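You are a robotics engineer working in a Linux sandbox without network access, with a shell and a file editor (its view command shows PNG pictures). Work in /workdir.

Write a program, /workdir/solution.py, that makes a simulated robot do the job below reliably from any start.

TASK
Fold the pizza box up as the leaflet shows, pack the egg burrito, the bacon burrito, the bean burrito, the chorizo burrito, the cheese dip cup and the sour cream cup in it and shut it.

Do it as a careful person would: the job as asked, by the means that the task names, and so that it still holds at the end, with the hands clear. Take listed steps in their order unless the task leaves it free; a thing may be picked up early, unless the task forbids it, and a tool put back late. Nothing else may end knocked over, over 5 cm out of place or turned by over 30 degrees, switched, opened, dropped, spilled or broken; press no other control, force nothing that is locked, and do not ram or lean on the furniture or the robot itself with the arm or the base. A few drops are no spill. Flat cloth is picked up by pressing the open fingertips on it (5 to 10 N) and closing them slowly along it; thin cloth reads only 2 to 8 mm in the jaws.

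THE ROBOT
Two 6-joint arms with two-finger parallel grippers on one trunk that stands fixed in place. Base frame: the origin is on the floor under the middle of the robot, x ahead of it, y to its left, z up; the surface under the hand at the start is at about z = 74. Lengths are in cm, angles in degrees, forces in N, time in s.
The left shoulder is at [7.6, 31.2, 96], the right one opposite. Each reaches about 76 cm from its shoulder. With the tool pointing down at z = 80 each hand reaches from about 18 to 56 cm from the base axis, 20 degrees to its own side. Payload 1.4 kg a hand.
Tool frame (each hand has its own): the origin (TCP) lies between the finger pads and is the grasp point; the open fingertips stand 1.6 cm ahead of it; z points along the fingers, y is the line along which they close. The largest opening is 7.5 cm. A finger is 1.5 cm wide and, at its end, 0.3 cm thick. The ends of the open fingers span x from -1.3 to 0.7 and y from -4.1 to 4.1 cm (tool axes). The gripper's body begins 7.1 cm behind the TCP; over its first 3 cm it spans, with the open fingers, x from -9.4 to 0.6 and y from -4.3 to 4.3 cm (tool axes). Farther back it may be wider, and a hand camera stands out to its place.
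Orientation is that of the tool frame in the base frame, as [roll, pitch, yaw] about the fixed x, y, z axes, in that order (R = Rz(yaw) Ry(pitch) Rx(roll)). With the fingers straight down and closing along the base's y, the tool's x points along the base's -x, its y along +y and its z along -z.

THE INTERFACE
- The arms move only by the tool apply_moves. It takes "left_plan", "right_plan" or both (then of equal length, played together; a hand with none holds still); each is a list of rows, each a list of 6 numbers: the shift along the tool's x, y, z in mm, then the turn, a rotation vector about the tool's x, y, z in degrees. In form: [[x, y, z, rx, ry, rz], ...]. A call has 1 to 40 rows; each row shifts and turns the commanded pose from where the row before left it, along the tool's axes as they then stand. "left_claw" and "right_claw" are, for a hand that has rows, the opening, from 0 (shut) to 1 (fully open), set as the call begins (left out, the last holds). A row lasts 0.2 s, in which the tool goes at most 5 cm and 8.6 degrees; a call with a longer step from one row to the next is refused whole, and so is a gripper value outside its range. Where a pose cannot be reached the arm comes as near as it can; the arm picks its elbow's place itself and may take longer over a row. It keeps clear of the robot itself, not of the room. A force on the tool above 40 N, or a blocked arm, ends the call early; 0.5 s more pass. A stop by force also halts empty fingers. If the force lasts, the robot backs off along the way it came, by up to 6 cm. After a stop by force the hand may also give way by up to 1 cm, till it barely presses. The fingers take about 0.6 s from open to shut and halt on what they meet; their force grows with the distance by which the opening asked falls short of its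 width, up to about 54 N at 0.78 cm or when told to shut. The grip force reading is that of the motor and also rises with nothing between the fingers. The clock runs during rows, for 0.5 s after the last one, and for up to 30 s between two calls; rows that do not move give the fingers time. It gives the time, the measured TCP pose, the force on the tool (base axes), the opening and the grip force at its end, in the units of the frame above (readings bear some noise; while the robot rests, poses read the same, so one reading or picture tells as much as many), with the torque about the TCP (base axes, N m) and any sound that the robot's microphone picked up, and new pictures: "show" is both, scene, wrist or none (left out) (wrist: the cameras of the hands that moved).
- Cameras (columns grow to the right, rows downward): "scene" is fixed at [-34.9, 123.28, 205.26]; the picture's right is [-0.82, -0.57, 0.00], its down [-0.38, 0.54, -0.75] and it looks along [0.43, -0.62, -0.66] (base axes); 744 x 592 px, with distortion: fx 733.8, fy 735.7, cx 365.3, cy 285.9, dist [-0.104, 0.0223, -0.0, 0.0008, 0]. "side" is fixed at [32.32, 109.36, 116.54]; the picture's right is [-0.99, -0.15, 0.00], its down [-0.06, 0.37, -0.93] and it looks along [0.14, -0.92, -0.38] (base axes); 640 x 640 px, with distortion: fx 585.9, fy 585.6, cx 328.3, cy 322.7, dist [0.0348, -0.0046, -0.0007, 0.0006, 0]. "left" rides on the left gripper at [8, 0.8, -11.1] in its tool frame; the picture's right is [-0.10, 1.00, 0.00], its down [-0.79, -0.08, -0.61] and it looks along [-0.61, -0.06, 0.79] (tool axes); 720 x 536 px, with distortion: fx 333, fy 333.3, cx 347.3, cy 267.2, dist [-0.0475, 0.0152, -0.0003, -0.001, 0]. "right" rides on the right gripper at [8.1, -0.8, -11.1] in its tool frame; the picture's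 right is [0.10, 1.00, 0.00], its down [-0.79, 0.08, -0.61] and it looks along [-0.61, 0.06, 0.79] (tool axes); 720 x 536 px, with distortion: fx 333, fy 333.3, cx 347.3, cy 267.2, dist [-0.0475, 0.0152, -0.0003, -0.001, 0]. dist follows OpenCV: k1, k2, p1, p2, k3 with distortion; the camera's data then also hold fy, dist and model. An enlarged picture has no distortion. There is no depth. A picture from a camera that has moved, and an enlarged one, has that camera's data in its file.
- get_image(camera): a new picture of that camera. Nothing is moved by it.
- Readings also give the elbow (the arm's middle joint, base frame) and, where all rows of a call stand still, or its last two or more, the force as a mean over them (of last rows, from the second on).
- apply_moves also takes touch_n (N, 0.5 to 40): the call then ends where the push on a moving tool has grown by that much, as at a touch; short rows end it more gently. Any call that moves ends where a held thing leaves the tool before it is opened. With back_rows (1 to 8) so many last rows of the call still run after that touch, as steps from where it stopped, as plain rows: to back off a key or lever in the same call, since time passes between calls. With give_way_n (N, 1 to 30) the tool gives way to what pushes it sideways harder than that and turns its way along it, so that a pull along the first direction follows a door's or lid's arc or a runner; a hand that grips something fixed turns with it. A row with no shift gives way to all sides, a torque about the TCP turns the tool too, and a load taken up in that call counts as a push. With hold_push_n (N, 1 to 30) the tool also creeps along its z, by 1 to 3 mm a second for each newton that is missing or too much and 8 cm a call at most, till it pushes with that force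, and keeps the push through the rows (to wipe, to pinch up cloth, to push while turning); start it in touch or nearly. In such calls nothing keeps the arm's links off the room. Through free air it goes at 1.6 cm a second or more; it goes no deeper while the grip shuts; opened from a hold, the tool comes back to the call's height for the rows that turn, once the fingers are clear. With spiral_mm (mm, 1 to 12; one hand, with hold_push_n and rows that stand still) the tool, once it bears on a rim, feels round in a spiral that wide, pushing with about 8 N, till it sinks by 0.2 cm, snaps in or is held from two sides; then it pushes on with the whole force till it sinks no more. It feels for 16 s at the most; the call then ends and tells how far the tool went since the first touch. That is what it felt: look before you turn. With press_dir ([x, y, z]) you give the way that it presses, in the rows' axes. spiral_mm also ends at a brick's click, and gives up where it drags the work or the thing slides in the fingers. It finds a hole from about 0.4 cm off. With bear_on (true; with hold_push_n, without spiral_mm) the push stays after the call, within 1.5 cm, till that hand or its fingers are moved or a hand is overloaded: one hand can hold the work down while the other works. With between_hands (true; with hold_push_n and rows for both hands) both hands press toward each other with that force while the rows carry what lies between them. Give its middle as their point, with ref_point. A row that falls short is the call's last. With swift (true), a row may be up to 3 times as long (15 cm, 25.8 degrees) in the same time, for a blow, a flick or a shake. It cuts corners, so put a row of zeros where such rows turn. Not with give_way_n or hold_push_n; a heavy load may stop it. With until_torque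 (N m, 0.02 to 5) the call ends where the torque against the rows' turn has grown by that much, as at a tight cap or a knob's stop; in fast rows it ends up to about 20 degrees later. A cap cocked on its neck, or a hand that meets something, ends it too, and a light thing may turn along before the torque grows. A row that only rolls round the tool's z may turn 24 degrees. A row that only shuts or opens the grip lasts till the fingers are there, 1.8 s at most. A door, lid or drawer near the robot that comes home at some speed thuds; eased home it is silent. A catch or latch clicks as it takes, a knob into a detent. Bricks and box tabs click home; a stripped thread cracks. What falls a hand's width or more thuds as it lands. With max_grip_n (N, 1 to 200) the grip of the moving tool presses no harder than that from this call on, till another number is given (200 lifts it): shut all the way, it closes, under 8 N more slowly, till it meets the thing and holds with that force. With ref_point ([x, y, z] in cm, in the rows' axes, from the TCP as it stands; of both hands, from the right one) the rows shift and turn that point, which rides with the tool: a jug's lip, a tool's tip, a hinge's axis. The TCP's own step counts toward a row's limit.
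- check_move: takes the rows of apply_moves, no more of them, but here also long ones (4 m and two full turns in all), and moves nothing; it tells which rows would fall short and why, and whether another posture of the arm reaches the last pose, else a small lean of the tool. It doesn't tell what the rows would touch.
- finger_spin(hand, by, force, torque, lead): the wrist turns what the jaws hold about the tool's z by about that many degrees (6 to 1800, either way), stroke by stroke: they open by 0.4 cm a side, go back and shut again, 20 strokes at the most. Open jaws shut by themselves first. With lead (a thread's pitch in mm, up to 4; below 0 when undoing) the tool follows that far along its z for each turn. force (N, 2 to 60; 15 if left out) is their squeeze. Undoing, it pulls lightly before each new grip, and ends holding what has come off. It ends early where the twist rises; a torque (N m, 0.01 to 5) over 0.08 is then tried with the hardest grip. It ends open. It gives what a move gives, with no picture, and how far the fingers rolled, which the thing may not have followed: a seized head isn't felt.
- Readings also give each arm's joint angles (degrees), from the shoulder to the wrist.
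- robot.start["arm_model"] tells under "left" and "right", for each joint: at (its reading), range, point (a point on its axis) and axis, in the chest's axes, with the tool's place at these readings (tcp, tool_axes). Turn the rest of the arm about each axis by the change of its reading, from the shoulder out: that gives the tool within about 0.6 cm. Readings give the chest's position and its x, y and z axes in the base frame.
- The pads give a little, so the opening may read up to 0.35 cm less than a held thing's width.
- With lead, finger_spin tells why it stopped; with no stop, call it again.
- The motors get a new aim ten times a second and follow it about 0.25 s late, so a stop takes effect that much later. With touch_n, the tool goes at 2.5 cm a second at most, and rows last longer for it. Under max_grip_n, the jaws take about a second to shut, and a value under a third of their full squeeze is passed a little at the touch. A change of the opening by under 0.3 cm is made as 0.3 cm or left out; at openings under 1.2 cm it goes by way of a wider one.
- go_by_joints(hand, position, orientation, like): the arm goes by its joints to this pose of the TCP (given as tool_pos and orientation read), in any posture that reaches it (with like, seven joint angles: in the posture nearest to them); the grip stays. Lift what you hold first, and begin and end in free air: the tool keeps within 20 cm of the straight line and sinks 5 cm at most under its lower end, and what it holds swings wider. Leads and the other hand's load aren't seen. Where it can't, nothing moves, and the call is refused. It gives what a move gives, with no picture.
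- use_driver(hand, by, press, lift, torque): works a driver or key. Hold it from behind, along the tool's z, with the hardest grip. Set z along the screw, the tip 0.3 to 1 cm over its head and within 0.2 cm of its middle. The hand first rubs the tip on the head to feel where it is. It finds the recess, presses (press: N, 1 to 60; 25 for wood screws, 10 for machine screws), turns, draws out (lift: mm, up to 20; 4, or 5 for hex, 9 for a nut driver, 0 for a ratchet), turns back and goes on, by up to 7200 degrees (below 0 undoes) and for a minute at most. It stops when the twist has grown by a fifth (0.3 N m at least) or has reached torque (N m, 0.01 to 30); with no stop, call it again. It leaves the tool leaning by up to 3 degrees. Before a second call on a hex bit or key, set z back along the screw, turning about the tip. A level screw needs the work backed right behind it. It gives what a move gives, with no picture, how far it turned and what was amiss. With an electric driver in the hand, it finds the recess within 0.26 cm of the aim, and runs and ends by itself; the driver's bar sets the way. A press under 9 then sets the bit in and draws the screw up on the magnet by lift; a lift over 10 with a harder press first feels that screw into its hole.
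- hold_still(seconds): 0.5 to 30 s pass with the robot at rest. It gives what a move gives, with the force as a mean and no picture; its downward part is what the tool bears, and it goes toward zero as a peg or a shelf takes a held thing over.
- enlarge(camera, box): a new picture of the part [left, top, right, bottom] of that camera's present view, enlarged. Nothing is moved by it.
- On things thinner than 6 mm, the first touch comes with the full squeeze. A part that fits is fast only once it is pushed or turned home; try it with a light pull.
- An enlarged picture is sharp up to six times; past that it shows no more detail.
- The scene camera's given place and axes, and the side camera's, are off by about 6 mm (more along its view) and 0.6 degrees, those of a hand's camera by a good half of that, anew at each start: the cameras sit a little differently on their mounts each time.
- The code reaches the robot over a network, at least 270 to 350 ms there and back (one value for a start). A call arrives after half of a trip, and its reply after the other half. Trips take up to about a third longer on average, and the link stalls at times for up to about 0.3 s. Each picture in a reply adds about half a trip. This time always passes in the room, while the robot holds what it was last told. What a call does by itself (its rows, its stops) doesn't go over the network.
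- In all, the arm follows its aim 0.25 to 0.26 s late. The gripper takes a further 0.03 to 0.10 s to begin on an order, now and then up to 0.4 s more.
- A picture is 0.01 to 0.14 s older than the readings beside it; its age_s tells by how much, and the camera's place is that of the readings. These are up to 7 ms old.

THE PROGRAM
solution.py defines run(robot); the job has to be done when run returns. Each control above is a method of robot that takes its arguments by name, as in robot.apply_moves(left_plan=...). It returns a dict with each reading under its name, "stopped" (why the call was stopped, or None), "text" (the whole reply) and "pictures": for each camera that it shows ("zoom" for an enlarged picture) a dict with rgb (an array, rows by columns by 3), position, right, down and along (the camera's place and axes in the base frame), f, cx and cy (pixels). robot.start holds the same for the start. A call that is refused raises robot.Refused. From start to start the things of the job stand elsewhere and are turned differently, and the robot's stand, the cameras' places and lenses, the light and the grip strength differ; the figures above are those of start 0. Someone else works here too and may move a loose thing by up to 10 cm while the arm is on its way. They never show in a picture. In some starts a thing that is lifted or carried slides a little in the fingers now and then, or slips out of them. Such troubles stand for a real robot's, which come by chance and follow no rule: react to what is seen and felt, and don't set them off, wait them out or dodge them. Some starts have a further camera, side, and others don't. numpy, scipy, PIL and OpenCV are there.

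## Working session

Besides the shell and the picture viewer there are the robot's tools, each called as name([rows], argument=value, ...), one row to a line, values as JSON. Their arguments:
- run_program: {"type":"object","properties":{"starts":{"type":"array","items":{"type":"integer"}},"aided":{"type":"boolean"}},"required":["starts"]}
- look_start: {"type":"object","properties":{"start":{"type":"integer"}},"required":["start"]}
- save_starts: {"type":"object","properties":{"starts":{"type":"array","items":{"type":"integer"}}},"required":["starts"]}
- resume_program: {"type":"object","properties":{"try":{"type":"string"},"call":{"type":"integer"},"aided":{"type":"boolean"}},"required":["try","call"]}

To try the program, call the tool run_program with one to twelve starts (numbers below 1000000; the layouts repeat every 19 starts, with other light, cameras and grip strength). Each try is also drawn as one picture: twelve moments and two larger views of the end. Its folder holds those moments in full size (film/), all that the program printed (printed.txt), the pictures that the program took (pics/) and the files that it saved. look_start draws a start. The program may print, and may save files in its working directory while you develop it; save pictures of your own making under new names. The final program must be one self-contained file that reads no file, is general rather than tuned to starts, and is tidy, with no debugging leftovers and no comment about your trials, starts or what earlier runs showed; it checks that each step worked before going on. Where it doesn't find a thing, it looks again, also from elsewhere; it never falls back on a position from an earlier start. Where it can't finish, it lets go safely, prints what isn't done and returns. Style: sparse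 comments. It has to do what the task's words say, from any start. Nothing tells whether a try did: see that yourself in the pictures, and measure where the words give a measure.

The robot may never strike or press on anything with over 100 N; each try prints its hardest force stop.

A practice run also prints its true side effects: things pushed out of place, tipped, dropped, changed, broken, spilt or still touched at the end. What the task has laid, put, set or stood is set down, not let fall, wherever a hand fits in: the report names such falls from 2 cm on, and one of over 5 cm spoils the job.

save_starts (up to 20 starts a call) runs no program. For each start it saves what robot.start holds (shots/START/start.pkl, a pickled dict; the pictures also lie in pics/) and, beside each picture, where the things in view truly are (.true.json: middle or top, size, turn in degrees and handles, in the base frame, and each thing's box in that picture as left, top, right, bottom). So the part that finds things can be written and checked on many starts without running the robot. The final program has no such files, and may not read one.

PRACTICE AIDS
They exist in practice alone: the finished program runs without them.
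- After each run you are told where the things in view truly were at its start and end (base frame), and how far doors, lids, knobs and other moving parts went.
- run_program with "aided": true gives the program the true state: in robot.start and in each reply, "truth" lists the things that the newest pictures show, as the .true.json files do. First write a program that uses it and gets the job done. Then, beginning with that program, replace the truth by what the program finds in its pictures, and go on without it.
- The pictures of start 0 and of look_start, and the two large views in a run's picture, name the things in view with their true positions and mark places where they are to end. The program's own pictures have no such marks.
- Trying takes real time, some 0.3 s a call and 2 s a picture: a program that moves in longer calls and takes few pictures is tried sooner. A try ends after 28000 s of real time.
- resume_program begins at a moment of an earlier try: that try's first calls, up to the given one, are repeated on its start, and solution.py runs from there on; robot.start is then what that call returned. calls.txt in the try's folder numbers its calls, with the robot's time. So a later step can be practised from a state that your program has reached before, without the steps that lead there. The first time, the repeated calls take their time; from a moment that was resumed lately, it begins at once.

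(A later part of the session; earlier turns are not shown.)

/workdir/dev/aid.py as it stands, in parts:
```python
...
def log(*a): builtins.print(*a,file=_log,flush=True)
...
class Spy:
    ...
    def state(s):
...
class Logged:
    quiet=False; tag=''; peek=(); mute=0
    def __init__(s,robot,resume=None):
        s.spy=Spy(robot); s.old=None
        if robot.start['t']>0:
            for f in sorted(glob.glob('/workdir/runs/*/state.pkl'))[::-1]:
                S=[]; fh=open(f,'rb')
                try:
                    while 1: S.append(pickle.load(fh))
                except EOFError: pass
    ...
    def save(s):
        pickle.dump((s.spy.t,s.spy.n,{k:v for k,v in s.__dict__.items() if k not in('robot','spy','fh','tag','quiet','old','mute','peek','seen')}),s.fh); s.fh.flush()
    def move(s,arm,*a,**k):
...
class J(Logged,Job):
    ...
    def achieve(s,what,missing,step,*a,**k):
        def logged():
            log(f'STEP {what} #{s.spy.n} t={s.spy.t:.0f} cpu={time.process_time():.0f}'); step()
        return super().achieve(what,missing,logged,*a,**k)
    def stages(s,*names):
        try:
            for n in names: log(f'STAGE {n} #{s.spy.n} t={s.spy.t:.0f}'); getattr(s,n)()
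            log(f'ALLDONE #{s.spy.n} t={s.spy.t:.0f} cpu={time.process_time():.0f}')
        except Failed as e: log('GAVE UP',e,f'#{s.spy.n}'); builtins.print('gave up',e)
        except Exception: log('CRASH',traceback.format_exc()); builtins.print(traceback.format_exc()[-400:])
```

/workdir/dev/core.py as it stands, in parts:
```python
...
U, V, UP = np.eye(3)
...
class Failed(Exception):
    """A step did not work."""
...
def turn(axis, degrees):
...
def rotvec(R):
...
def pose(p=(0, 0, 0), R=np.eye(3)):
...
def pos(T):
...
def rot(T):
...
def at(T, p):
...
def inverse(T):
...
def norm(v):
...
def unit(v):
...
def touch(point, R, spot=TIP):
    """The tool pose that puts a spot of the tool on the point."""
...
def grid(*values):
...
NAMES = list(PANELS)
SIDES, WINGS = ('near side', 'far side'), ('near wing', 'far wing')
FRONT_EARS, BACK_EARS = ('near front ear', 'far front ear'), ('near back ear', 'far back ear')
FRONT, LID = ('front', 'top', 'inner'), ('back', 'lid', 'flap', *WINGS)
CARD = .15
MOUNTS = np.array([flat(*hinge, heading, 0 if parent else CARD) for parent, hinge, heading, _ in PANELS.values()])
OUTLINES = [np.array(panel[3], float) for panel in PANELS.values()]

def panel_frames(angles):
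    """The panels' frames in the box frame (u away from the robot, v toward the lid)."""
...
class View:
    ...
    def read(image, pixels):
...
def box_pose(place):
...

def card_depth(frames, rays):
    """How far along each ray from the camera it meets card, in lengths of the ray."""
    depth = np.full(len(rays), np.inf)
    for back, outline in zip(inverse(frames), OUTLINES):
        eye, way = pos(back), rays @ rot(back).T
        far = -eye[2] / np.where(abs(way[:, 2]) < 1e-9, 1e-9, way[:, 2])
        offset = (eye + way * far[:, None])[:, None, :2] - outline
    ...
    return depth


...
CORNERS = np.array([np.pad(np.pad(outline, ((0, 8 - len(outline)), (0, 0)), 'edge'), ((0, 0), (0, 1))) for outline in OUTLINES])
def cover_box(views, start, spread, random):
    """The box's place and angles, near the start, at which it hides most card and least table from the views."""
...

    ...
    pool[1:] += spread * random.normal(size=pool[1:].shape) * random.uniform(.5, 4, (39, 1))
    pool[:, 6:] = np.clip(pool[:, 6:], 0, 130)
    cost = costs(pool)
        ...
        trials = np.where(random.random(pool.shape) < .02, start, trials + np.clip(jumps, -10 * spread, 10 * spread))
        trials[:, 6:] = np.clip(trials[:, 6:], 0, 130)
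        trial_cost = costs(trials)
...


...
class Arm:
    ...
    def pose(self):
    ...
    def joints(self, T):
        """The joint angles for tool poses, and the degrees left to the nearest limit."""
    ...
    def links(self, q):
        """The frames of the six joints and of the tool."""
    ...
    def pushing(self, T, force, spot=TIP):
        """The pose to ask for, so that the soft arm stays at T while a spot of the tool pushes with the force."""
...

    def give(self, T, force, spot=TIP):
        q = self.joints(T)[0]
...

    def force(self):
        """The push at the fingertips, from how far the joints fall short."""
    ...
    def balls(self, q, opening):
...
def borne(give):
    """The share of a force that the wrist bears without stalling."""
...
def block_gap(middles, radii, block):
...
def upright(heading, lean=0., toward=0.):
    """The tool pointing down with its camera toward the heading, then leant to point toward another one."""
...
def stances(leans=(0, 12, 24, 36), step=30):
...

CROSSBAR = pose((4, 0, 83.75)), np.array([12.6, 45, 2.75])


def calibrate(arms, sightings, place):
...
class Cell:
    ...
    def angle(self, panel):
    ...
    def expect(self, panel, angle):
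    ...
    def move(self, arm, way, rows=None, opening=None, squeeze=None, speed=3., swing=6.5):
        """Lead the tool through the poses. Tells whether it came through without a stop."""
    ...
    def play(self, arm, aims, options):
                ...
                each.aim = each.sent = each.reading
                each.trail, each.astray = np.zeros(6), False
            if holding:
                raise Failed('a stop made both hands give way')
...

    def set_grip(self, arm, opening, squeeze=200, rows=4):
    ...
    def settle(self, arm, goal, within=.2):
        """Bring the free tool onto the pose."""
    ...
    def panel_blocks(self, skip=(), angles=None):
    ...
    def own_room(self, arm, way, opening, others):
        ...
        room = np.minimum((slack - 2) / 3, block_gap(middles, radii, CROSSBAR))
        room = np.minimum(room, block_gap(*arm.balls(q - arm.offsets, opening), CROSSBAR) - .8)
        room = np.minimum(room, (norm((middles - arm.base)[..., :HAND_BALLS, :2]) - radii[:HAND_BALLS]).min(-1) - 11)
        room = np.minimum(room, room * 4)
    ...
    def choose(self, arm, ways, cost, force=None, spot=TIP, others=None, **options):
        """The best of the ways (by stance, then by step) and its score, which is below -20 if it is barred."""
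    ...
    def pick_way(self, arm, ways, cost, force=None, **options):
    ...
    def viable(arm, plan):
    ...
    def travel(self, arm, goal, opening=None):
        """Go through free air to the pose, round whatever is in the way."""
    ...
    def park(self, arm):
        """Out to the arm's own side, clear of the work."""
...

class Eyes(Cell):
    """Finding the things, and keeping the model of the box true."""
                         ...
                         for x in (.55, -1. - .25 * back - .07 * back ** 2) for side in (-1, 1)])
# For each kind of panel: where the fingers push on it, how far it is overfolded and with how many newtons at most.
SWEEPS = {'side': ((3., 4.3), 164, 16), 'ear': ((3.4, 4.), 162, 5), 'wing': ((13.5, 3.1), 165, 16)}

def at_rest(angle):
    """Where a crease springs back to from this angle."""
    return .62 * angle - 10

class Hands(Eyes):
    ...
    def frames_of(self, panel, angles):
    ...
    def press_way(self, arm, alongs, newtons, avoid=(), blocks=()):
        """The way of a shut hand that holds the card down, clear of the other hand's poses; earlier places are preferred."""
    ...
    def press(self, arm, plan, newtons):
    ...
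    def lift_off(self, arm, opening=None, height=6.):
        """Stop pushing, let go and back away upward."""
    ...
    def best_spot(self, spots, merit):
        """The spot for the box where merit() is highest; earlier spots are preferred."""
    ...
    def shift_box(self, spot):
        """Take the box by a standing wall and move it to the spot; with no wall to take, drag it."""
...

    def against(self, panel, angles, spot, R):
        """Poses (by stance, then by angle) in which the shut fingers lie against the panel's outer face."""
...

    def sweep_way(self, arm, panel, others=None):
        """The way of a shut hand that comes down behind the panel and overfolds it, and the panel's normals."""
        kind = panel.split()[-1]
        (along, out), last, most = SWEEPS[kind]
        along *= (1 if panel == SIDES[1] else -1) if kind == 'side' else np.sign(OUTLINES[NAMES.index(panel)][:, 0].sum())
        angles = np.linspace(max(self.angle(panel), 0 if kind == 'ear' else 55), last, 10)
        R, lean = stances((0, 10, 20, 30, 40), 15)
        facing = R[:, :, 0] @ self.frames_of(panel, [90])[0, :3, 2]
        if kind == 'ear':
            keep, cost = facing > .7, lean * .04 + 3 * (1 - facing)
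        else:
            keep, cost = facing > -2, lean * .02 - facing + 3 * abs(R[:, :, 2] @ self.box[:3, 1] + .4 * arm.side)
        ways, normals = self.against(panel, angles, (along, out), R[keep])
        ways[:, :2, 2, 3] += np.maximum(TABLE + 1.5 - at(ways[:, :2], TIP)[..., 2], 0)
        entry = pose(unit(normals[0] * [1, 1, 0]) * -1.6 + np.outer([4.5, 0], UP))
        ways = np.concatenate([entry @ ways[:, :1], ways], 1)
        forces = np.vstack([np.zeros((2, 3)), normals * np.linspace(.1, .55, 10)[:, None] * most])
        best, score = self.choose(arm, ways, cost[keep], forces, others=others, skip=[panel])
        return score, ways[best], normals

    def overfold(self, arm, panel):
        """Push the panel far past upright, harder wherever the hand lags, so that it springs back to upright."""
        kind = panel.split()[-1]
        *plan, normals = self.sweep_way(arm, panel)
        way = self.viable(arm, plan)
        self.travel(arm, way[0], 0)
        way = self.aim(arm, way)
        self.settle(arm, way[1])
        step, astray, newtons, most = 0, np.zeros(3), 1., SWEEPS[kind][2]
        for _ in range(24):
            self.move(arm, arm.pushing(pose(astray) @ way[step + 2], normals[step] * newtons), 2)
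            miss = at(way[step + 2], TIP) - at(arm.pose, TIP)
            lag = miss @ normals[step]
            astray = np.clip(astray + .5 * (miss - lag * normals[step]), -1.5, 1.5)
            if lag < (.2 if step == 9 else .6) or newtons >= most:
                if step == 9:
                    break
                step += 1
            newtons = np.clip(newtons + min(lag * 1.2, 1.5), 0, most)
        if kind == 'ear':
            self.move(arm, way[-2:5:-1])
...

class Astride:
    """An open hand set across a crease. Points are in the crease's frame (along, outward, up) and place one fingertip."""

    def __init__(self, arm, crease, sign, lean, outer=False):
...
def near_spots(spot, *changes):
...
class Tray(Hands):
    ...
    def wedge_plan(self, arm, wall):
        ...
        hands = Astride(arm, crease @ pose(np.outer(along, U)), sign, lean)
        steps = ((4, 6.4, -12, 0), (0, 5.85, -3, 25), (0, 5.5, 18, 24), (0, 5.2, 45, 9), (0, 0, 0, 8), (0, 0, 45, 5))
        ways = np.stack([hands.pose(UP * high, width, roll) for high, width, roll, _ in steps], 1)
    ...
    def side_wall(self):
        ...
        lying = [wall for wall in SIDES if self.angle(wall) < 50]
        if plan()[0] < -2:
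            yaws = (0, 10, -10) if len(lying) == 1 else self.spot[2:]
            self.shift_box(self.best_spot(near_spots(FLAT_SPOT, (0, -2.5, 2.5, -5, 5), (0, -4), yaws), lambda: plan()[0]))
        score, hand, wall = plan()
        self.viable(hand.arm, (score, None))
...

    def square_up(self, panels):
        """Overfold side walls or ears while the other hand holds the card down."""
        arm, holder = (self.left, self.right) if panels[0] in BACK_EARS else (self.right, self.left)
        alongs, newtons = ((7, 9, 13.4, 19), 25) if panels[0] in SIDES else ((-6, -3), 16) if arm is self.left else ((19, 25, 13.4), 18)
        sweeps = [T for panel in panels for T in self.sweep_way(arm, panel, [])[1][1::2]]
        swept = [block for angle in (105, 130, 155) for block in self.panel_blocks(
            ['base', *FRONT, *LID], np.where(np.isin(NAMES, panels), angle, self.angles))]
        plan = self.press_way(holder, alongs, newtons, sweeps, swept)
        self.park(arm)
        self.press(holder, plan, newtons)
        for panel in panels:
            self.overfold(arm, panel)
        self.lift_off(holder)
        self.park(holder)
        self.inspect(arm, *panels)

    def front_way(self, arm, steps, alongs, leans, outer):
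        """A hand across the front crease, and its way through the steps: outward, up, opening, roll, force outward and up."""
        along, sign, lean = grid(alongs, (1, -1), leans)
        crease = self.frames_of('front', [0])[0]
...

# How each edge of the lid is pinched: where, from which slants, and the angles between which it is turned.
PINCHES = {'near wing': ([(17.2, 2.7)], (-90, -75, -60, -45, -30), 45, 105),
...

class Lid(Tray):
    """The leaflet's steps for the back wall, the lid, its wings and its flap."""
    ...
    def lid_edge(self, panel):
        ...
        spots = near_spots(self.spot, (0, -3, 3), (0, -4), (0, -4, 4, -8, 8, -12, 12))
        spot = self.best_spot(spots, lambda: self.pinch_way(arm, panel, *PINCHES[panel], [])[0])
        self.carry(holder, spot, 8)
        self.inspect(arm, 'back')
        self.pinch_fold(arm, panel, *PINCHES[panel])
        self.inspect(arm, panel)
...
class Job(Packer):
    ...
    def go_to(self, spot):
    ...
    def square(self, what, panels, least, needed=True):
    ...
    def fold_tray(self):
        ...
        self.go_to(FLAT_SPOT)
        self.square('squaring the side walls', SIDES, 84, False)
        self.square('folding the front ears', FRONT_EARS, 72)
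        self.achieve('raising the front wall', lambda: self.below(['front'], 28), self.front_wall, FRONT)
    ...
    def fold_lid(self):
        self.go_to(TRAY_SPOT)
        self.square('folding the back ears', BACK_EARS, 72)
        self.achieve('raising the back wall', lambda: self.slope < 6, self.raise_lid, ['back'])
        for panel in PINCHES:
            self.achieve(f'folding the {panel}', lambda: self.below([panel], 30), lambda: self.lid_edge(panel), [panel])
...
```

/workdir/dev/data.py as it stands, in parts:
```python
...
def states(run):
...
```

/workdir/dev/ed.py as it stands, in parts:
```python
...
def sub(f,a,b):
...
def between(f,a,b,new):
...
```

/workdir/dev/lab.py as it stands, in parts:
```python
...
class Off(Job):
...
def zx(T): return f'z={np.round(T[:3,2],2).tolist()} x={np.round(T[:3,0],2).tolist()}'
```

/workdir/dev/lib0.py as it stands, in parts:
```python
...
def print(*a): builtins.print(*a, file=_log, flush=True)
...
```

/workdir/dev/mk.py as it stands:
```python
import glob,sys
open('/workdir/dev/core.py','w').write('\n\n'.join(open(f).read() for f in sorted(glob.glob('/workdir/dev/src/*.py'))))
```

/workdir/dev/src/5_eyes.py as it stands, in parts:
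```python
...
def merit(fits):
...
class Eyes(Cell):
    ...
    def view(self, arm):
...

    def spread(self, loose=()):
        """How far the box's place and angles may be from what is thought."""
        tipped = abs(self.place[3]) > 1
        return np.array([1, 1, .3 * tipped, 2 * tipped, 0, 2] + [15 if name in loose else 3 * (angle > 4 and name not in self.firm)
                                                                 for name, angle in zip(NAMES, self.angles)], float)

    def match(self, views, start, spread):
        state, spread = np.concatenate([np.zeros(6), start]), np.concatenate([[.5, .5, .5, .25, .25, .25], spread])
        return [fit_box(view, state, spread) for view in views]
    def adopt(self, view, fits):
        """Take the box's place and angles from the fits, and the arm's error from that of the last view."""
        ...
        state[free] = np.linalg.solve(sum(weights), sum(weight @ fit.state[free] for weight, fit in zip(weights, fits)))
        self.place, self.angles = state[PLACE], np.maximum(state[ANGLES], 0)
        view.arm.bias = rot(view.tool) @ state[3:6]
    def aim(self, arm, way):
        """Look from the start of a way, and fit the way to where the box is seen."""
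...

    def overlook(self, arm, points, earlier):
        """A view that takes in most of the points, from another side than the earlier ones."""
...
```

View /tmp/a.png

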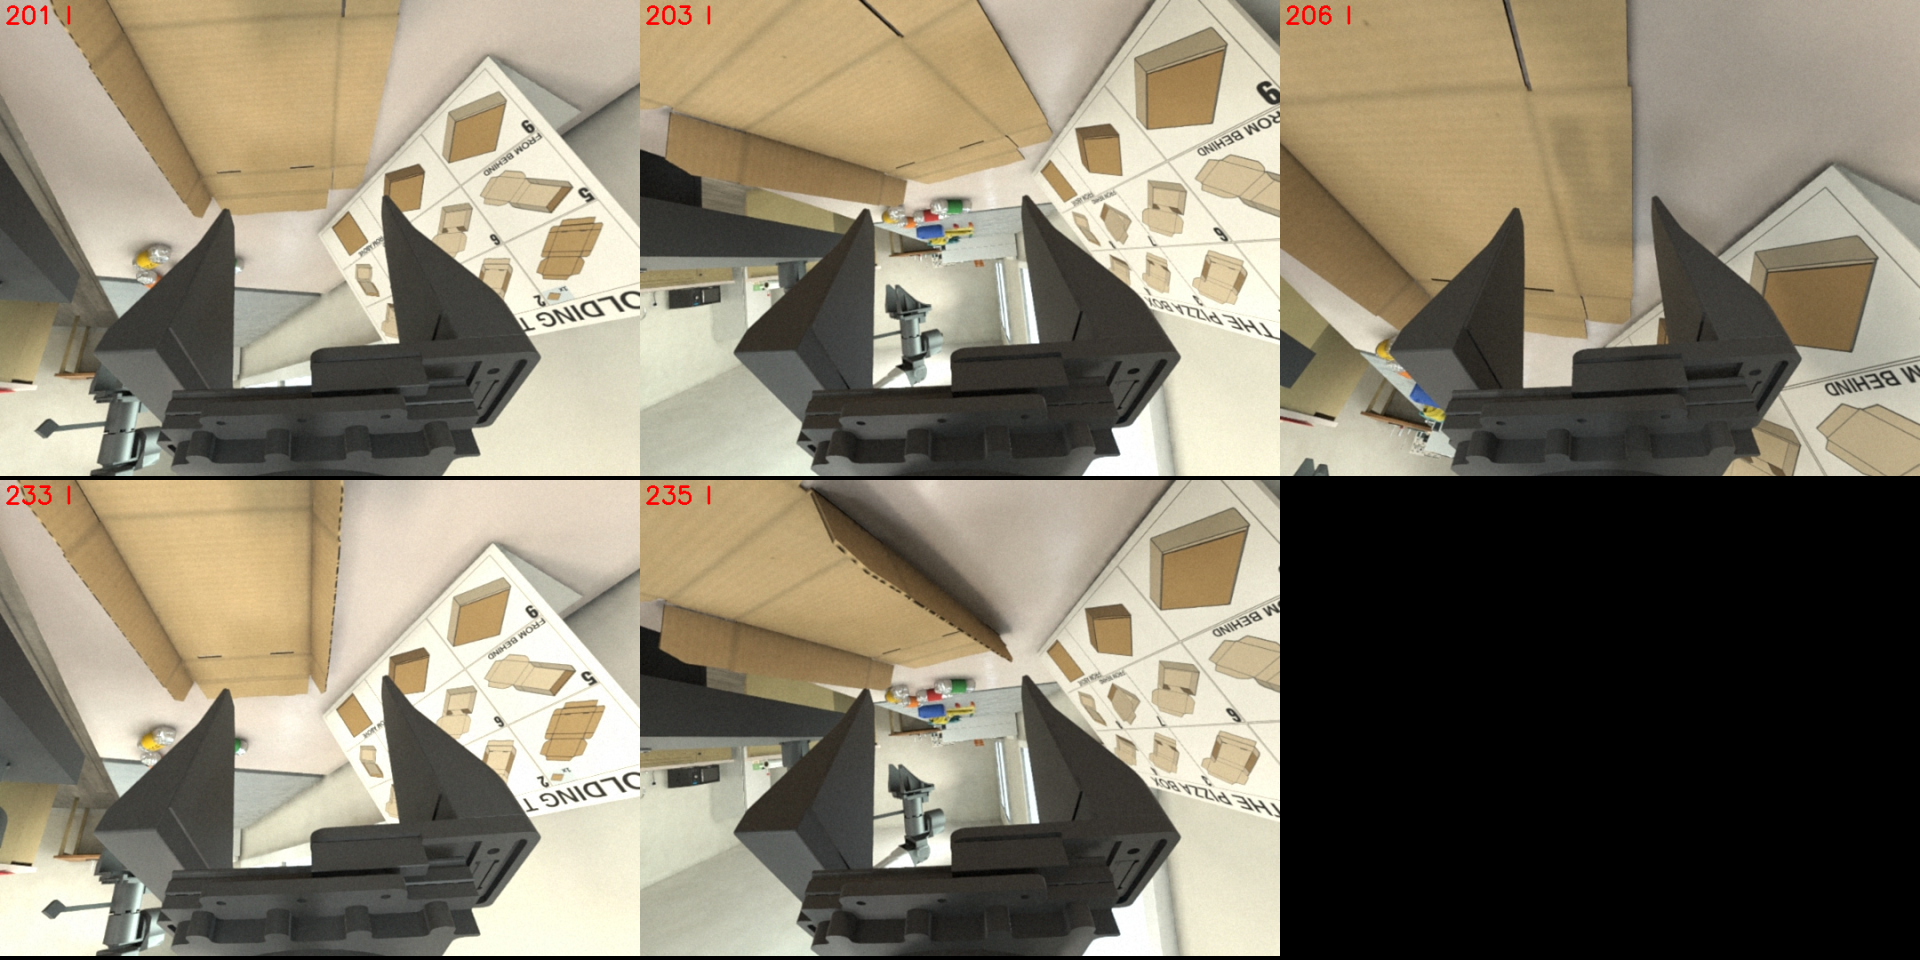

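```bash
cd /tmp; cat > c.py <<'EOF'
from b import *
for run,ns in (('075_start10',[168,173,193,194,195,196]),('075_start3',[237,238,239,274,275]),('075_start5',[301,302,303]),('075_start12',[310,311,312])):
    SS=states(run)
    for n in ns:
        S=[s for s in SS if s[1]==n][-1][2]; a=S['right']; B=inverse(box_pose(S['place']))
        print(run,n,a.joints(a.sent)[0]-a.joints(a.reading)[0],a.joints(a.reading)[0],at(B@a.pose,TIP),rot(B)@a.force())
EOF
python3 c.py
```

```text
075_start10 168 [-1.2  2.7 -0.6 -7.2  4.8 -2.1] [ 41.1  36.4 104.2  39.1  58.  -63.8] [-7.2 -3.2  3. ] [ 5.1  1.5 -9.2]
075_start10 173 [-1.4  3.2  0.8 -9.2  8.1 -2.6] [ 41.   37.1 103.9  38.5  58.4 -63.9] [-6.9 -3.3  2.6] [  5.9   1.  -12.7]
075_start10 193 [ 0.9  2.   2.9 10.2 -0.7 -0.7] [ 28.8  39.5 102.3   9.9  74.   30.8] [ 7.  -3.   3.5] [-5.9 -1.7 -3.3]
075_start10 194 [ 0.9  3.   2.9 11.2 -0.8 -0.9] [ 28.9  39.5 102.5   9.7  74.1  30.8] [ 6.9 -3.   3.3] [-6.6 -2.1 -3.5]
075_start10 195 [ 0.9  3.5  3.3  9.4  0.3 -0.7] [ 28.9  39.6 103.6   7.4  74.4  31. ] [ 7.1 -3.   3.1] [-5.2 -1.2 -6.2]
075_start10 196 [ 1.1  3.6  3.6 11.9  0.4 -0.8] [ 29.   39.5 104.3   6.9  74.6  31.1] [ 6.8 -3.1  2.8] [-6.  -1.7 -6.5]
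075_start3 237 [ 1.8  2.3  3.4 11.5 -1.6 -1.5] [ 31.1  44.3  96.   21.1  84.2 108.8] [ 7.  -3.1  2.9] [-7.2 -0.3 -4.2]
075_start3 238 [ 1.9  2.6  3.2 12.9 -1.6 -1.5] [ 31.2  44.1  96.7  20.4  84.3 108.7] [ 6.9 -3.1  2.9] [-7.8 -0.5 -4.7]
075_start3 239 [ 1.8  3.5  3.9 10.1 -0.4 -1.3] [ 31.3  44.1  97.4  19.3  84.5 109.3] [ 6.9 -3.   2.6] [-5.9  0.3 -7.1]
075_start3 274 [1.4 4.  2.4 6.5 0.3 0.1] [ 32.6  38.8 105.    8.7  78.6  35.5] [ 6.8 -3.1  2.9] [-3.1  1.5 -9.3]
075_start3 275 [1.6 4.1 2.8 8.6 0.5 0.1] [ 32.6  38.8 105.3   8.5  78.7  35.5] [ 6.7 -3.1  2.7] [ -3.6   1.3 -10. ]
075_start5 301 [ 1.6  3.1  2.7 13.2 -1.5  0.8] [ 25.2  41.  100.6  14.   78.4  32.4] [ 7.  -3.2  3.2] [-8.1 -0.9 -4.4]
075_start5 302 [ 1.4  3.3  3.5 11.3 -0.9  0.6] [ 25.6  41.4 101.3  11.7  79.3  32.9] [ 7.3 -3.   2.8] [-7.2 -0.9 -5.4]
075_start5 303 [ 1.7  2.6  3.8 14.1 -0.7  0.6] [ 25.6  41.1 102.3  10.7  79.4  32.9] [ 7.2 -3.1  2.7] [-8.2 -1.3 -5.6]
075_start12 310 [ 1.   4.3  3.9  7.5 -0.  -0.7] [26.5 42.1 99.6  8.2 75.  30.2] [ 7.3 -3.   2.9] [-3.6  0.9 -8.6]
075_start12 311 [ 1.1  3.5  4.5 10.5 -0.2 -0.7] [ 26.7  41.9 100.5   6.9  75.4  30.3] [ 7.3 -3.   2.8] [-4.8  0.2 -8.4]
075_start12 312 [ 1.1  4.   4.6 11.9 -0.3 -1.2] [ 26.9  41.8 101.    6.6  75.8  30.6] [ 7.2 -3.   2.7] [-5.7 -0.5 -8.4]
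```

```bash
cd /workdir; cp -r dev/src dev/src_c12; cat dev/ed.py; dev/py - <<'EOF'
from ed import *
# body model
sub('3','''CROSSBAR = pose((4, 0, 83.75)), np.array([12.6, 45, 2.75])
''','''CROSSBAR = pose((4, 0, 83.75)), np.array([12.6, 45, 2.75])
MAST = pose((-4, 0, 120)), np.array([5.5, 5, 35])
''')
sub('4','''        room = np.minimum(room, block_gap(*arm.balls(q - arm.offsets, opening), CROSSBAR) - .8)
''','''        for block in (CROSSBAR, MAST):
            room = np.minimum(room, block_gap(*arm.balls(q - arm.offsets, opening), block) - .8)
''')
sub('4','''                each.trail, each.astray = np.zeros(6), False
            if holding:''','''                each.trail, each.astray = np.zeros(6), True
            if holding:''')
sub('3','''    def give(self, T, force, spot=TIP):''','''    def within(self, T):
        """The pose on the way to T that does not strain the wrist from where it is."""
        q, goal = self.joints(np.array([self.pose, T]))[0]
        return self.links(q + (goal - q) * borne((goal - q) * 1.1))[-1]

    def give(self, T, force, spot=TIP):''')
# ears are pinched
sub('1',"FRONT, LID = (","EARS = FRONT_EARS + BACK_EARS\nFRONT, LID = (")
sub('1',"CARD = .15\n","CARD = .15\nLEAST = np.where(np.isin(NAMES, EARS), -45, 0)\n")
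between('6','# For each kind of panel','\n\ndef at_rest','''# Where the fingers push on a panel, how far they overfold it, and with how many newtons at most.
SWEEPS = {'near side': ((-3, 4.3), 158, 13), 'far side': ((3, 4.3), 158, 13),
          'near wing': ((13.5, 3.1), 165, 16), 'far wing': ((-13.5, 3.1), 165, 16)}
# Where a panel may be pinched, from which slants and cants, and the angles between which it is turned.
PINCHES = {'near wing': ([(17.2, 2.7)], (-90, -75, -60, -45, -30), (0, -12, 12), 45, 105),
           'far wing': ([(-17.2, 2.7)], (90, 75, 60, 45, 30), (0, -12, 12), 45, 105),
           'flap': ([(0, 2.5), (-4, 2.5), (4, 2.5)], (0, -20, 20, -40, 40), (0, -12, 12), 0, 105),
           **{ear: ([(3.4 * side, 3.9)], np.array([-90, -82, -98, -74, -106]) * side, (0,), -45, 148)
              for ear, side in zip(EARS, (1, -1, -1, 1))}}
''')
between('6','    def sweep_way','\n\nclass Astride','''    def sweep_way(self, arm, panel, others=None):
        """The way of a shut hand that comes down behind the panel and overfolds it, and the panel's normals."""
        spot, last, most = SWEEPS[panel]
        R, lean = stances((0, 10, 20, 30, 40), 15)
        facing = R[:, :, 0] @ self.frames_of(panel, [90])[0, :3, 2]
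        cost = lean * .02 - facing + 3 * abs(R[:, :, 2] @ self.box[:3, 1] + .4 * arm.side)
        ways, normals = self.against(panel, np.linspace(max(self.angle(panel), 55), last, 10), spot, R)
        ways[:, :2, 2, 3] += np.maximum(TABLE + 1.5 - at(ways[:, :2], TIP)[..., 2], 0)
        entry = pose(unit(normals[0] * [1, 1, 0]) * -1.6 + np.outer([4.5, 0], UP))
        ways = np.concatenate([entry @ ways[:, :1], ways], 1)
        forces = np.vstack([np.zeros((2, 3)), normals * np.array([1, 1.5, 2, 2.5, 3, 3.5, 4.5, 6, 9, 13])[:, None]])
        best, score = self.choose(arm, ways, cost, forces, others=others, skip=[panel])
        return score, ways[best], normals

    def overfold(self, arm, panel):
        """Push the panel far past upright, harder wherever the hand lags, so that it springs back to upright."""
        *plan, normals = self.sweep_way(arm, panel)
        way = self.viable(arm, plan)
        self.travel(arm, way[0], 0)
        way = self.aim(arm, way)
        self.settle(arm, way[1])
        step, astray, newtons, most = 0, np.zeros(3), 1., SWEEPS[panel][2]
        for _ in range(24):
            self.move(arm, arm.within(arm.pushing(pose(astray) @ way[step + 2], normals[step] * newtons)), 2)
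            miss = at(way[step + 2], TIP) - at(arm.pose, TIP)
            lag = miss @ normals[step]
            astray = np.clip(astray + .5 * (miss - lag * normals[step]), -1.5, 1.5)
            if lag < (.2 if step == 9 else .8) or newtons >= most:
                if step == 9:
                    break
                step += 1
            newtons = np.clip(newtons + min(lag * 1.5, 2), 0, most)
        self.move(arm, way[[-4, -6, -8]], 2)
        self.lift_off(arm, height=7.)
        self.expect(panel, 87)

    def pinch_way(self, arm, panel, others=None):
        """The way of a hand that takes the panel by its faces and turns it: in, round, back and out."""
        spots, slants, cants, first, top = PINCHES[panel]
        first = max(first, self.angle(panel))
        which, slant, sign, cant = grid(range(len(spots)), slants, (90, -90), cants)
        R = turn(UP, slant) @ turn(U, 90 + cant) @ turn(UP, sign + 90)
        grips = touch(np.array([(*spot, 0) for spot in spots])[which.astype(int)], R, TIP * .6)
        angles = np.linspace(first, top, 7)
        ways = self.frames_of(panel, [first, first, *angles[1:], at_rest(top), at_rest(top)]) @ grips[:, None]
        lying = self.frames_of(panel, [self.angle(panel)] * 2) @ grips[:, None]
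        ways[:, :2] = touch(at(lying, TIP * .6), rot(ways[:, :2]), TIP * .6)
        ways[:, [0, -1]] = ways[:, [0, -1]] @ pose(UP * -5)
        best, score = self.choose(arm, ways, abs(slant - slants[0]) * .02 + abs(cant) * .05 + which * .1,
                                  others=others, opening=1., skip=[panel], free=6)
        return score, ways[best]

    def pinch_fold(self, arm, panel):
        way = self.viable(arm, self.pinch_way(arm, panel))
        self.travel(arm, way[0], 6.3 if panel in WINGS else 4.5)
        way = self.aim(arm, way)
        self.move(arm, way[1], 4)
        self.move(arm, way[1], 6, 0, 20 if panel in EARS else 40)
        if arm.opening < .08:
            self.set_grip(arm, 4.)
            self.move(arm, way[0], 3)
            raise Failed(f'the fingers missed the {panel}')
        self.move(arm, way[2:-2], 2)
        self.move(arm, [*way[-4:-6:-1], way[-2]])
        self.set_grip(arm, 2.5)
        self.move(arm, way[-1], 3)
        self.expect(panel, at_rest(PINCHES[panel][-1]))
''')
between('8','# How each edge of the lid is pinched','class Lid','\n')
sub('8',"self.pinch_way(arm, panel, *PINCHES[panel], [])[0]","self.pinch_way(arm, panel, [])[0]")
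sub('8',"self.pinch_fold(arm, panel, *PINCHES[panel])","self.pinch_fold(arm, panel)")
sub('z',"for panel in PINCHES:","for panel in (*WINGS, 'flap'):")
sub('6','''    def against(self''','''    def arrange(self, merit, spots):
        """Shift the box to one of the spots if the next step has too little room where it is."""
        if merit() < -2:
            self.shift_box(self.best_spot(spots, merit))

    def against(self''')
sub('7','''        if plan()[0] < -2:
            yaws = (0, 10, -10) if len(lying) == 1 else self.spot[2:]
            self.shift_box(self.best_spot(near_spots(FLAT_SPOT, (0, -2.5, 2.5, -5, 5), (0, -4), yaws), lambda: plan()[0]))
''','''        yaws = (0, 10, -10) if len(lying) == 1 else self.spot[2:]
        self.arrange(lambda: plan()[0], near_spots(FLAT_SPOT, (0, -2.5, 2.5, -5, 5), (0, -4), yaws))
''')
sub('7',"steps = ((4, 6.4, -12, 0), (0, 5.85, -3, 25),","steps = ((4, 6.4, -12, 0), (.3, 6.4, -12, 3), (0, 5.85, -3, 25),")
between('7','    def square_up','    def front_way','''    def square_up(self, panels):
        """Overfold side walls or ears while the other hand holds the card down."""
        arm, holder = (self.left, self.right) if panels[0] in BACK_EARS else (self.right, self.left)
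        alongs, newtons = ((7, 9, 13.4, 19), 25) if panels[0] in SIDES else ((-6, -3), 14) if arm is self.left else ((19, 25, 13.4), 14)
        way_of, fold = (self.sweep_way, self.overfold) if panels[0] in SIDES else (self.pinch_way, self.pinch_fold)
        self.arrange(lambda: min(way_of(arm, panel, [])[0] for panel in panels), near_spots(FLAT_SPOT, (0, -2.5, 2.5), (0, -4, 4), (0, 8, -8)))
        sweeps = [T for panel in panels for T in way_of(arm, panel, [])[1][1::2]]
        swept = [block for angle in (105, 130, 155) for block in self.panel_blocks(
            ['base', *FRONT, *LID], np.where(np.isin(NAMES, panels), angle, self.angles))]
        plan = self.press_way(holder, alongs, newtons, sweeps, swept)
        self.park(arm)
        self.press(holder, plan, newtons)
        for panel in panels:
            fold(arm, panel)
        self.lift_off(holder)
        self.park(holder)
        self.inspect(arm, *panels)

''')
sub('z',"self.square('squaring the side walls', SIDES, 84, False)","self.square('squaring the side walls', SIDES, 79, False)")
sub('z',"FRONT_EARS, 72)","FRONT_EARS, 66)")
sub('z','''        self.go_to(TRAY_SPOT)
        self.square('folding the back ears', BACK_EARS, 72)
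''','''        self.square('folding the back ears', BACK_EARS, 72)
        self.go_to(TRAY_SPOT)
''')
# vision
sub('2','''def card_depth(frames, rays):
    """How far along each ray from the camera it meets card, in lengths of the ray."""''','''def card_depth(frames, rays, eyes=np.zeros((1, 3))):
    """How far along each ray from its eye it meets card, in lengths of the ray."""''')
sub('2','''        eye, way = pos(back), rays @ rot(back).T
        far = -eye[2] / np.where''','''        eye, way = at(back, eyes), rays @ rot(back).T
        far = -eye[:, 2] / np.where''')
sub('2',"pool[:, 6:] = np.clip(pool[:, 6:], 0, 130)","pool[:, 6:] = np.clip(pool[:, 6:], LEAST, 130)")
sub('2',"trials[:, 6:] = np.clip(trials[:, 6:], 0, 130)","trials[:, 6:] = np.clip(trials[:, 6:], LEAST, 130)")
sub('5',"np.maximum(state[ANGLES], 0)","np.maximum(state[ANGLES], LEAST)")
between('5','    def spread','    def match','''    def spread(self, loose=()):
        """How far the box's place and angles may be from what is thought."""
        tipped = abs(self.place[3]) > 1
        stirred = (self.angles > 4) | np.isin(NAMES, EARS) & (max(map(self.angle, SIDES)) > 80)
        angles = np.where(np.isin(NAMES, loose), 15, 3 * stirred * ~np.isin(NAMES, self.firm))
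        return np.array([1, 1, .3 * tipped, 2 * tipped, 0, 2, *angles], float)

''')
between('5','    def overlook','zzzz','''    def telling(self, cameras, panel):
        """The share of the panel that each camera sees outside the outline which the box has if its fold went otherwise."""
        i = NAMES.index(panel)
        otherwise = np.where(np.isin(NAMES, panel), 60 * (self.angles[i] < 20), self.angles)
        frames = self.box @ panel_frames(np.array([self.angles, otherwise]))
        points = CORNERS[i, :4] * .75 + CORNERS[i, :4].mean(0) * .25
        shares = 0
        for one, other in (frames, frames[::-1]):
            rays = at(one[i], points) - pos(cameras)[:, None]
            clear = np.isinf(card_depth(other, rays.reshape(-1, 3), np.repeat(pos(cameras), 4, 0))).reshape(-1, 4)
            shares = shares + (clear * in_sight(cameras, at(one[i], points))).mean(1) / 2
        return shares

    def overlook(self, arm, panels, earlier):
        """A view that takes in the base and the panels, from another side than the earlier ones."""
        corners = at((self.box @ panel_frames(self.angles))[:, None], CORNERS[:, :4])
        points = corners[np.isin(NAMES, ['base', *(panels or SIDES)])].reshape(-1, 3)
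        R, lean = stances((0, 12, 24, 36, 48))
        far = np.array([26, 32, 38, 46.])[:, None, None]
        ways = touch(points.mean(0), R, (8 - .3 * far) * U + (far - 11) * UP).reshape(-1, 4, 4)
        cameras = np.array([*(view.camera() for view in earlier), *(ways @ arm.mount)])
        cost = 14 * (1 - in_sight(cameras, points).mean(1))
        for panel in panels:
            shares = self.telling(cameras, panel)
            cost -= 16 / len(panels) * np.minimum(shares + shares[:len(earlier)].sum() / 2, .3)
        for camera in cameras[:len(earlier)]:
            cost += np.maximum(3 - norm(pos(cameras) - pos(camera)) / 8, 0)
        cost = cost[len(earlier):] + np.tile(lean * .02 + norm(rotvec(rot(arm.pose).T @ R)) * .004, len(far))
        self.travel(arm, ways[self.pick_way(arm, ways[:, None], cost - cost.min(), opening=7.5, free=0)], 7.5)
        return self.view(arm)

    def inspect(self, arm, *panels):
        """Gauge the box, and above all these panels, from two sides or more."""
        views = []
        for count in (2, 3, 4):
            while len(views) < count:
                views.append(self.overlook(arm, panels, views))
            spread = self.spread(panels if count == 2 else [name for name, angle in zip(NAMES, self.angles) if angle > 4 or name in panels])
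            start = cover_box(views, np.concatenate([self.place, self.angles]), spread * (count - 1), self.random)
            for _ in range(2):
                fits = self.match(views, start, np.minimum(spread, 8))
                self.adopt(views[-1], fits)
                start = np.concatenate([self.place, self.angles])
            if merit(fits) > max(60, (1.05 - .1 * count) * sum(fit.agree for fit in fits)):
                return
''') if 0 else None
s=open('/workdir/dev/src/5_eyes.py').read()
print(s[s.index('    def overlook'):][:50])
EOF
cat dev/ed.py
```

```text
import glob
def sub(f,a,b):
    f=[g for g in glob.glob('/workdir/dev/src/*.py') if g.split('/')[-1].startswith(f)][0] if len(f)==1 else f
    s=open(f).read(); assert s.count(a)==1,(f,a,s.count(a)); open(f,'w').write(s.replace(a,b))
def between(f,a,b,new):
    f=[g for g in glob.glob('/workdir/dev/src/*.py') if g.split('/')[-1].startswith(f)][0] if len(f)==1 else f
    s=open(f).read(); assert s.count(a)==1,(f,a,s.count(a)); i=s.index(a); j=s.index(b,i+1) if b else len(s); open(f,'w').write(s[:i]+new+s[j:])
import atexit,os
atexit.register(lambda:os.system('python3 /workdir/dev/mk.py'))
    def overlook(self, arm, points, earlier):
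    
import glob
def sub(f,a,b):
    f=[g for g in glob.glob('/workdir/dev/src/*.py') if g.split('/')[-1].startswith(f)][0] if len(f)==1 else f
    s=open(f).read(); assert s.count(a)==1,(f,a,s.count(a)); open(f,'w').write(s.replace(a,b))
def between(f,a,b,new):
    f=[g for g in glob.glob('/workdir/dev/src/*.py') if g.split('/')[-1].startswith(f)][0] if len(f)==1 else f
    s=open(f).read(); assert s.count(a)==1,(f,a,s.count(a)); i=s.index(a); j=s.index(b,i+1) if b else len(s); open(f,'w').write(s[:i]+new+s[j:])
import atexit,os
atexit.register(lambda:os.system('python3 /workdir/dev/mk.py'))
```

```bash
cd /workdir; dev/py - <<'EOF'
from ed import *
between('5','    def overlook',None,'''    def telling(self, cameras, panel):
        """The share of the panel that each camera would see against the table, were its fold not as thought."""
        i = NAMES.index(panel)
        otherwise = np.where(np.isin(NAMES, panel), 60 * (self.angles[i] < 20), self.angles)
        frames = self.box @ panel_frames(np.array([self.angles, otherwise]))
        shares = 0
        for one, other in (frames, frames[::-1]):
            points = at(one[i], CORNERS[i, :4] * .75 + CORNERS[i, :4].mean(0) * .25)
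            depths = card_depth(other, (points - pos(cameras)[:, None]).reshape(-1, 3), np.repeat(pos(cameras), 4, 0))
            shares = shares + (np.isinf(depths).reshape(-1, 4) * in_sight(cameras, points)).mean(1) / 2
        return shares

    def overlook(self, arm, panels, earlier):
        """A view that takes in the base and the panels, from another side than the earlier ones."""
        corners = at((self.box @ panel_frames(self.angles))[:, None], CORNERS[:, :4])
        points = corners[np.isin(NAMES, ['base', *(panels or SIDES)])].reshape(-1, 3)
        R, lean = stances((0, 12, 24, 36, 48))
        far = np.array([26, 32, 38, 46.])[:, None, None]
        ways = touch(points.mean(0), R, (8 - .3 * far) * U + (far - 11) * UP).reshape(-1, 4, 4)
        cameras = np.array([*(view.camera() for view in earlier), *(ways @ arm.mount)])
        cost = 14 * (1 - in_sight(cameras, points).mean(1))
        for panel in panels:
            shares = self.telling(cameras, panel)
            cost -= 16 / len(panels) * np.minimum(shares + shares[:len(earlier)].sum() / 2, .3)
        for camera in cameras[:len(earlier)]:
            cost += np.maximum(3 - norm(pos(cameras) - pos(camera)) / 8, 0)
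        cost = cost[len(earlier):] + np.tile(lean * .02 + norm(rotvec(rot(arm.pose).T @ R)) * .004, len(far))
        self.travel(arm, ways[self.pick_way(arm, ways[:, None], cost - cost.min(), opening=7.5, free=0)], 7.5)
        return self.view(arm)

    def inspect(self, arm, *panels):
        """Gauge the box, and above all these panels, from two sides or more."""
        views = []
        for count in (2, 3, 4):
            while len(views) < count:
                views.append(self.overlook(arm, panels, views))
            spread = self.spread(panels if count == 2 else [name for name, angle in zip(NAMES, self.angles) if angle > 4 or name in panels])
            start = cover_box(views, np.concatenate([self.place, self.angles]), spread * (count - 1), self.random)
            for _ in range(2):
                fits = self.match(views, start, np.minimum(spread, 8))
                self.adopt(views[-1], fits)
                start = np.concatenate([self.place, self.angles])
            if merit(fits) > max(60, (1.05 - .1 * count) * sum(fit.agree for fit in fits)):
                return
''')
sub('5','''class Eyes(Cell):''','''def in_sight(cameras, points):
    """How well each hand camera sees each point; the fingers hide part of the picture's lower half."""
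    local = at(inverse(cameras)[:, None], points)
    across, down = np.moveaxis(local[..., :2] / np.maximum(local[..., 2:], 1), -1, 0)
    return ((abs(across) < 1) & (down > -.76)) * np.where(down < -.15, 1, .4 * (down < .3))


class Eyes(Cell):''')
EOF
cat > /tmp/c.py <<'EOF'
import sys; sys.path.insert(0,'/workdir/dev')
from lab import *
for place in [(38,0,0),(35,0,-4),(33,3,-8),(41,0,5),(38,-4,8)]:
    o=Off(place,up=SIDES,foot=(55,0,0))
    print(place)
    for p in EARS:
        arm=o.right if p in FRONT_EARS else o.left
        t=time.time(); sc,w=o.pinch_way(arm,p,[]); print('  ',p,round(sc,1),zx(w[1]),f'{time.time()-t:.2f}')
    o=Off(place,foot=(55,0,0),near_side=71,far_side=71)
    for p in SIDES:
        sc,w,n=o.sweep_way(o.right,p,[]); print('  ',p,round(sc,1),zx(w[1]),o.right.give(w[-1],n[-1]*13)[1])
EOF
python3 /tmp/c.py
```

```text
(38, 0, 0)
   near front ear 2.2 z=[0.0, 0.28, -0.96] x=[0.0, 0.96, 0.28] 0.00
   far front ear 2.1 z=[-0.0, 0.28, -0.96] x=[0.0, -0.96, -0.28] 0.00
   near back ear 2.2 z=[0.0, -0.28, -0.96] x=[-0.0, -0.96, 0.28] 0.00
   far back ear 2.1 z=[-0.0, -0.28, -0.96] x=[-0.0, 0.96, -0.28] 0.00
   near side 2.0 z=[-0.17, 0.3, -0.94] x=[0.23, -0.92, -0.33] [-0.9  2.5  0.7 -5.3  5.3 -1.3]
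   far side 1.7 z=[0.17, 0.3, -0.94] x=[0.03, -0.95, -0.3] [ 0.9  4.4  3.4  9.7 -3.4  1.6]
(35, 0, -4)
   near front ear -72.5 z=[0.02, 0.27, -0.96] x=[0.07, 0.96, 0.28] 0.01
   far front ear 2.1 z=[0.02, 0.27, -0.96] x=[-0.07, -0.96, -0.28] 0.01
   near back ear 2.2 z=[-0.01, -0.14, -0.99] x=[-0.07, -0.99, 0.14] 0.01
   far back ear 2.1 z=[-0.02, -0.27, -0.96] x=[0.07, 0.96, -0.28] 0.01
   near side -0.1 z=[-0.3, 0.17, -0.94] x=[-0.27, -0.96, -0.09] [-1.   2.4  0.4 -8.7  6.4 -2. ]
   far side 2.8 z=[0.17, 0.3, -0.94] x=[-0.98, 0.03, -0.17] [ 1.   4.2  3.3  8.6  0.3 -0.7]
(33, 3, -8)
   near front ear -369.8 z=[0.04, 0.27, -0.96] x=[0.13, 0.95, 0.28] 0.01
   far front ear 2.1 z=[0.04, 0.27, -0.96] x=[-0.13, -0.95, -0.28] 0.01
   near back ear 2.3 z=[-0.02, -0.14, -0.99] x=[-0.14, -0.98, 0.14] 0.01
   far back ear 2.1 z=[-0.04, -0.27, -0.96] x=[0.13, 0.95, -0.28] 0.01
   near side -50.0 z=[-0.09, -0.15, -0.98] x=[-1.0, 0.01, 0.09] [-1.2  2.7  0.7 -8.2  6.3  0.3]
   far side 2.9 z=[0.0, 0.34, -0.94] x=[-0.97, 0.24, 0.09] [ 1.2  4.1  3.   6.4  2.4 -1.1]
(41, 0, 5)
   near front ear 2.5 z=[0.0, 0.0, -1.0] x=[-0.09, 1.0, 0.0] 0.00
   far front ear 1.7 z=[-0.01, 0.14, -0.99] x=[0.09, -0.99, -0.14] 0.00
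   near back ear 0.1 z=[0.02, -0.27, -0.96] x=[0.08, -0.96, 0.28] 0.01
   far back ear 2.1 z=[0.02, -0.27, -0.96] x=[-0.08, 0.96, -0.28] 0.01
   near side 2.4 z=[-0.17, 0.3, -0.94] x=[0.68, -0.66, -0.33] [-0.8  2.6  0.7 -4.7  4.5 -0.6]
   far side -36.2 z=[0.17, 0.3, -0.94] x=[0.28, -0.93, -0.24] [ 0.8  4.7  3.6 10.7 -3.2  1.8]
(38, -4, 8)
   near front ear 2.5 z=[0.0, 0.0, -1.0] x=[-0.14, 0.99, 0.0] 0.01
   far front ear 2.1 z=[-0.04, 0.27, -0.96] x=[0.13, -0.95, -0.28] 0.01
   near back ear -278.3 z=[0.04, -0.27, -0.96] x=[0.13, -0.95, 0.28] 0.01
   far back ear 2.1 z=[0.04, -0.27, -0.96] x=[-0.13, 0.95, -0.28] 0.01
   near side 2.0 z=[-0.17, 0.3, -0.94] x=[0.23, -0.92, -0.33] [-0.6  2.2  0.3 -6.7  4.2 -1.4]
   far side 1.4 z=[0.17, 0.3, -0.94] x=[-0.23, -0.92, -0.33] [ 0.6  4.4  3.5 10.  -1.9  1.3]
```

```bash
cd /workdir; dev/py - <<'EOF'
from ed import *
sub('/workdir/dev/aid.py',"""            log(f'STEP {what} #{s.spy.n} t={s.spy.t:.0f} cpu={time.process_time():.0f}'); step()
""","""            log(f'STEP {what} #{s.spy.n} t={s.spy.t:.0f} cpu={time.process_time():.0f}'); count[0]+=1
            if count[0]>s.most.get(what.split()[0],99): raise KeyboardInterrupt(what)
            step()
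        count=[0]
""")
sub('/workdir/dev/aid.py',"quiet=False; tag=''","most={}; quiet=False; tag=''")
sub('/workdir/dev/aid.py',"'mute','peek','seen'","'mute','peek','seen','most'")
sub('/workdir/dev/aid.py',"except Failed as e: log('GAVE UP'","except (Failed,KeyboardInterrupt) as e: log('GAVE UP'")
EOF
cat > solution.py <<'EOF'
import sys; sys.path.insert(0,'/workdir/dev')
from aid import *
def run(robot):
    s=J(robot); s.peek=('lock_front','raise_lid','shut'); s.most={'locking':2,'folding':2,'shutting':1,'squaring':2}; s.stages('explore','fold_tray','fold_lid','fill','close')
EOF
```

```text
(no output)
```

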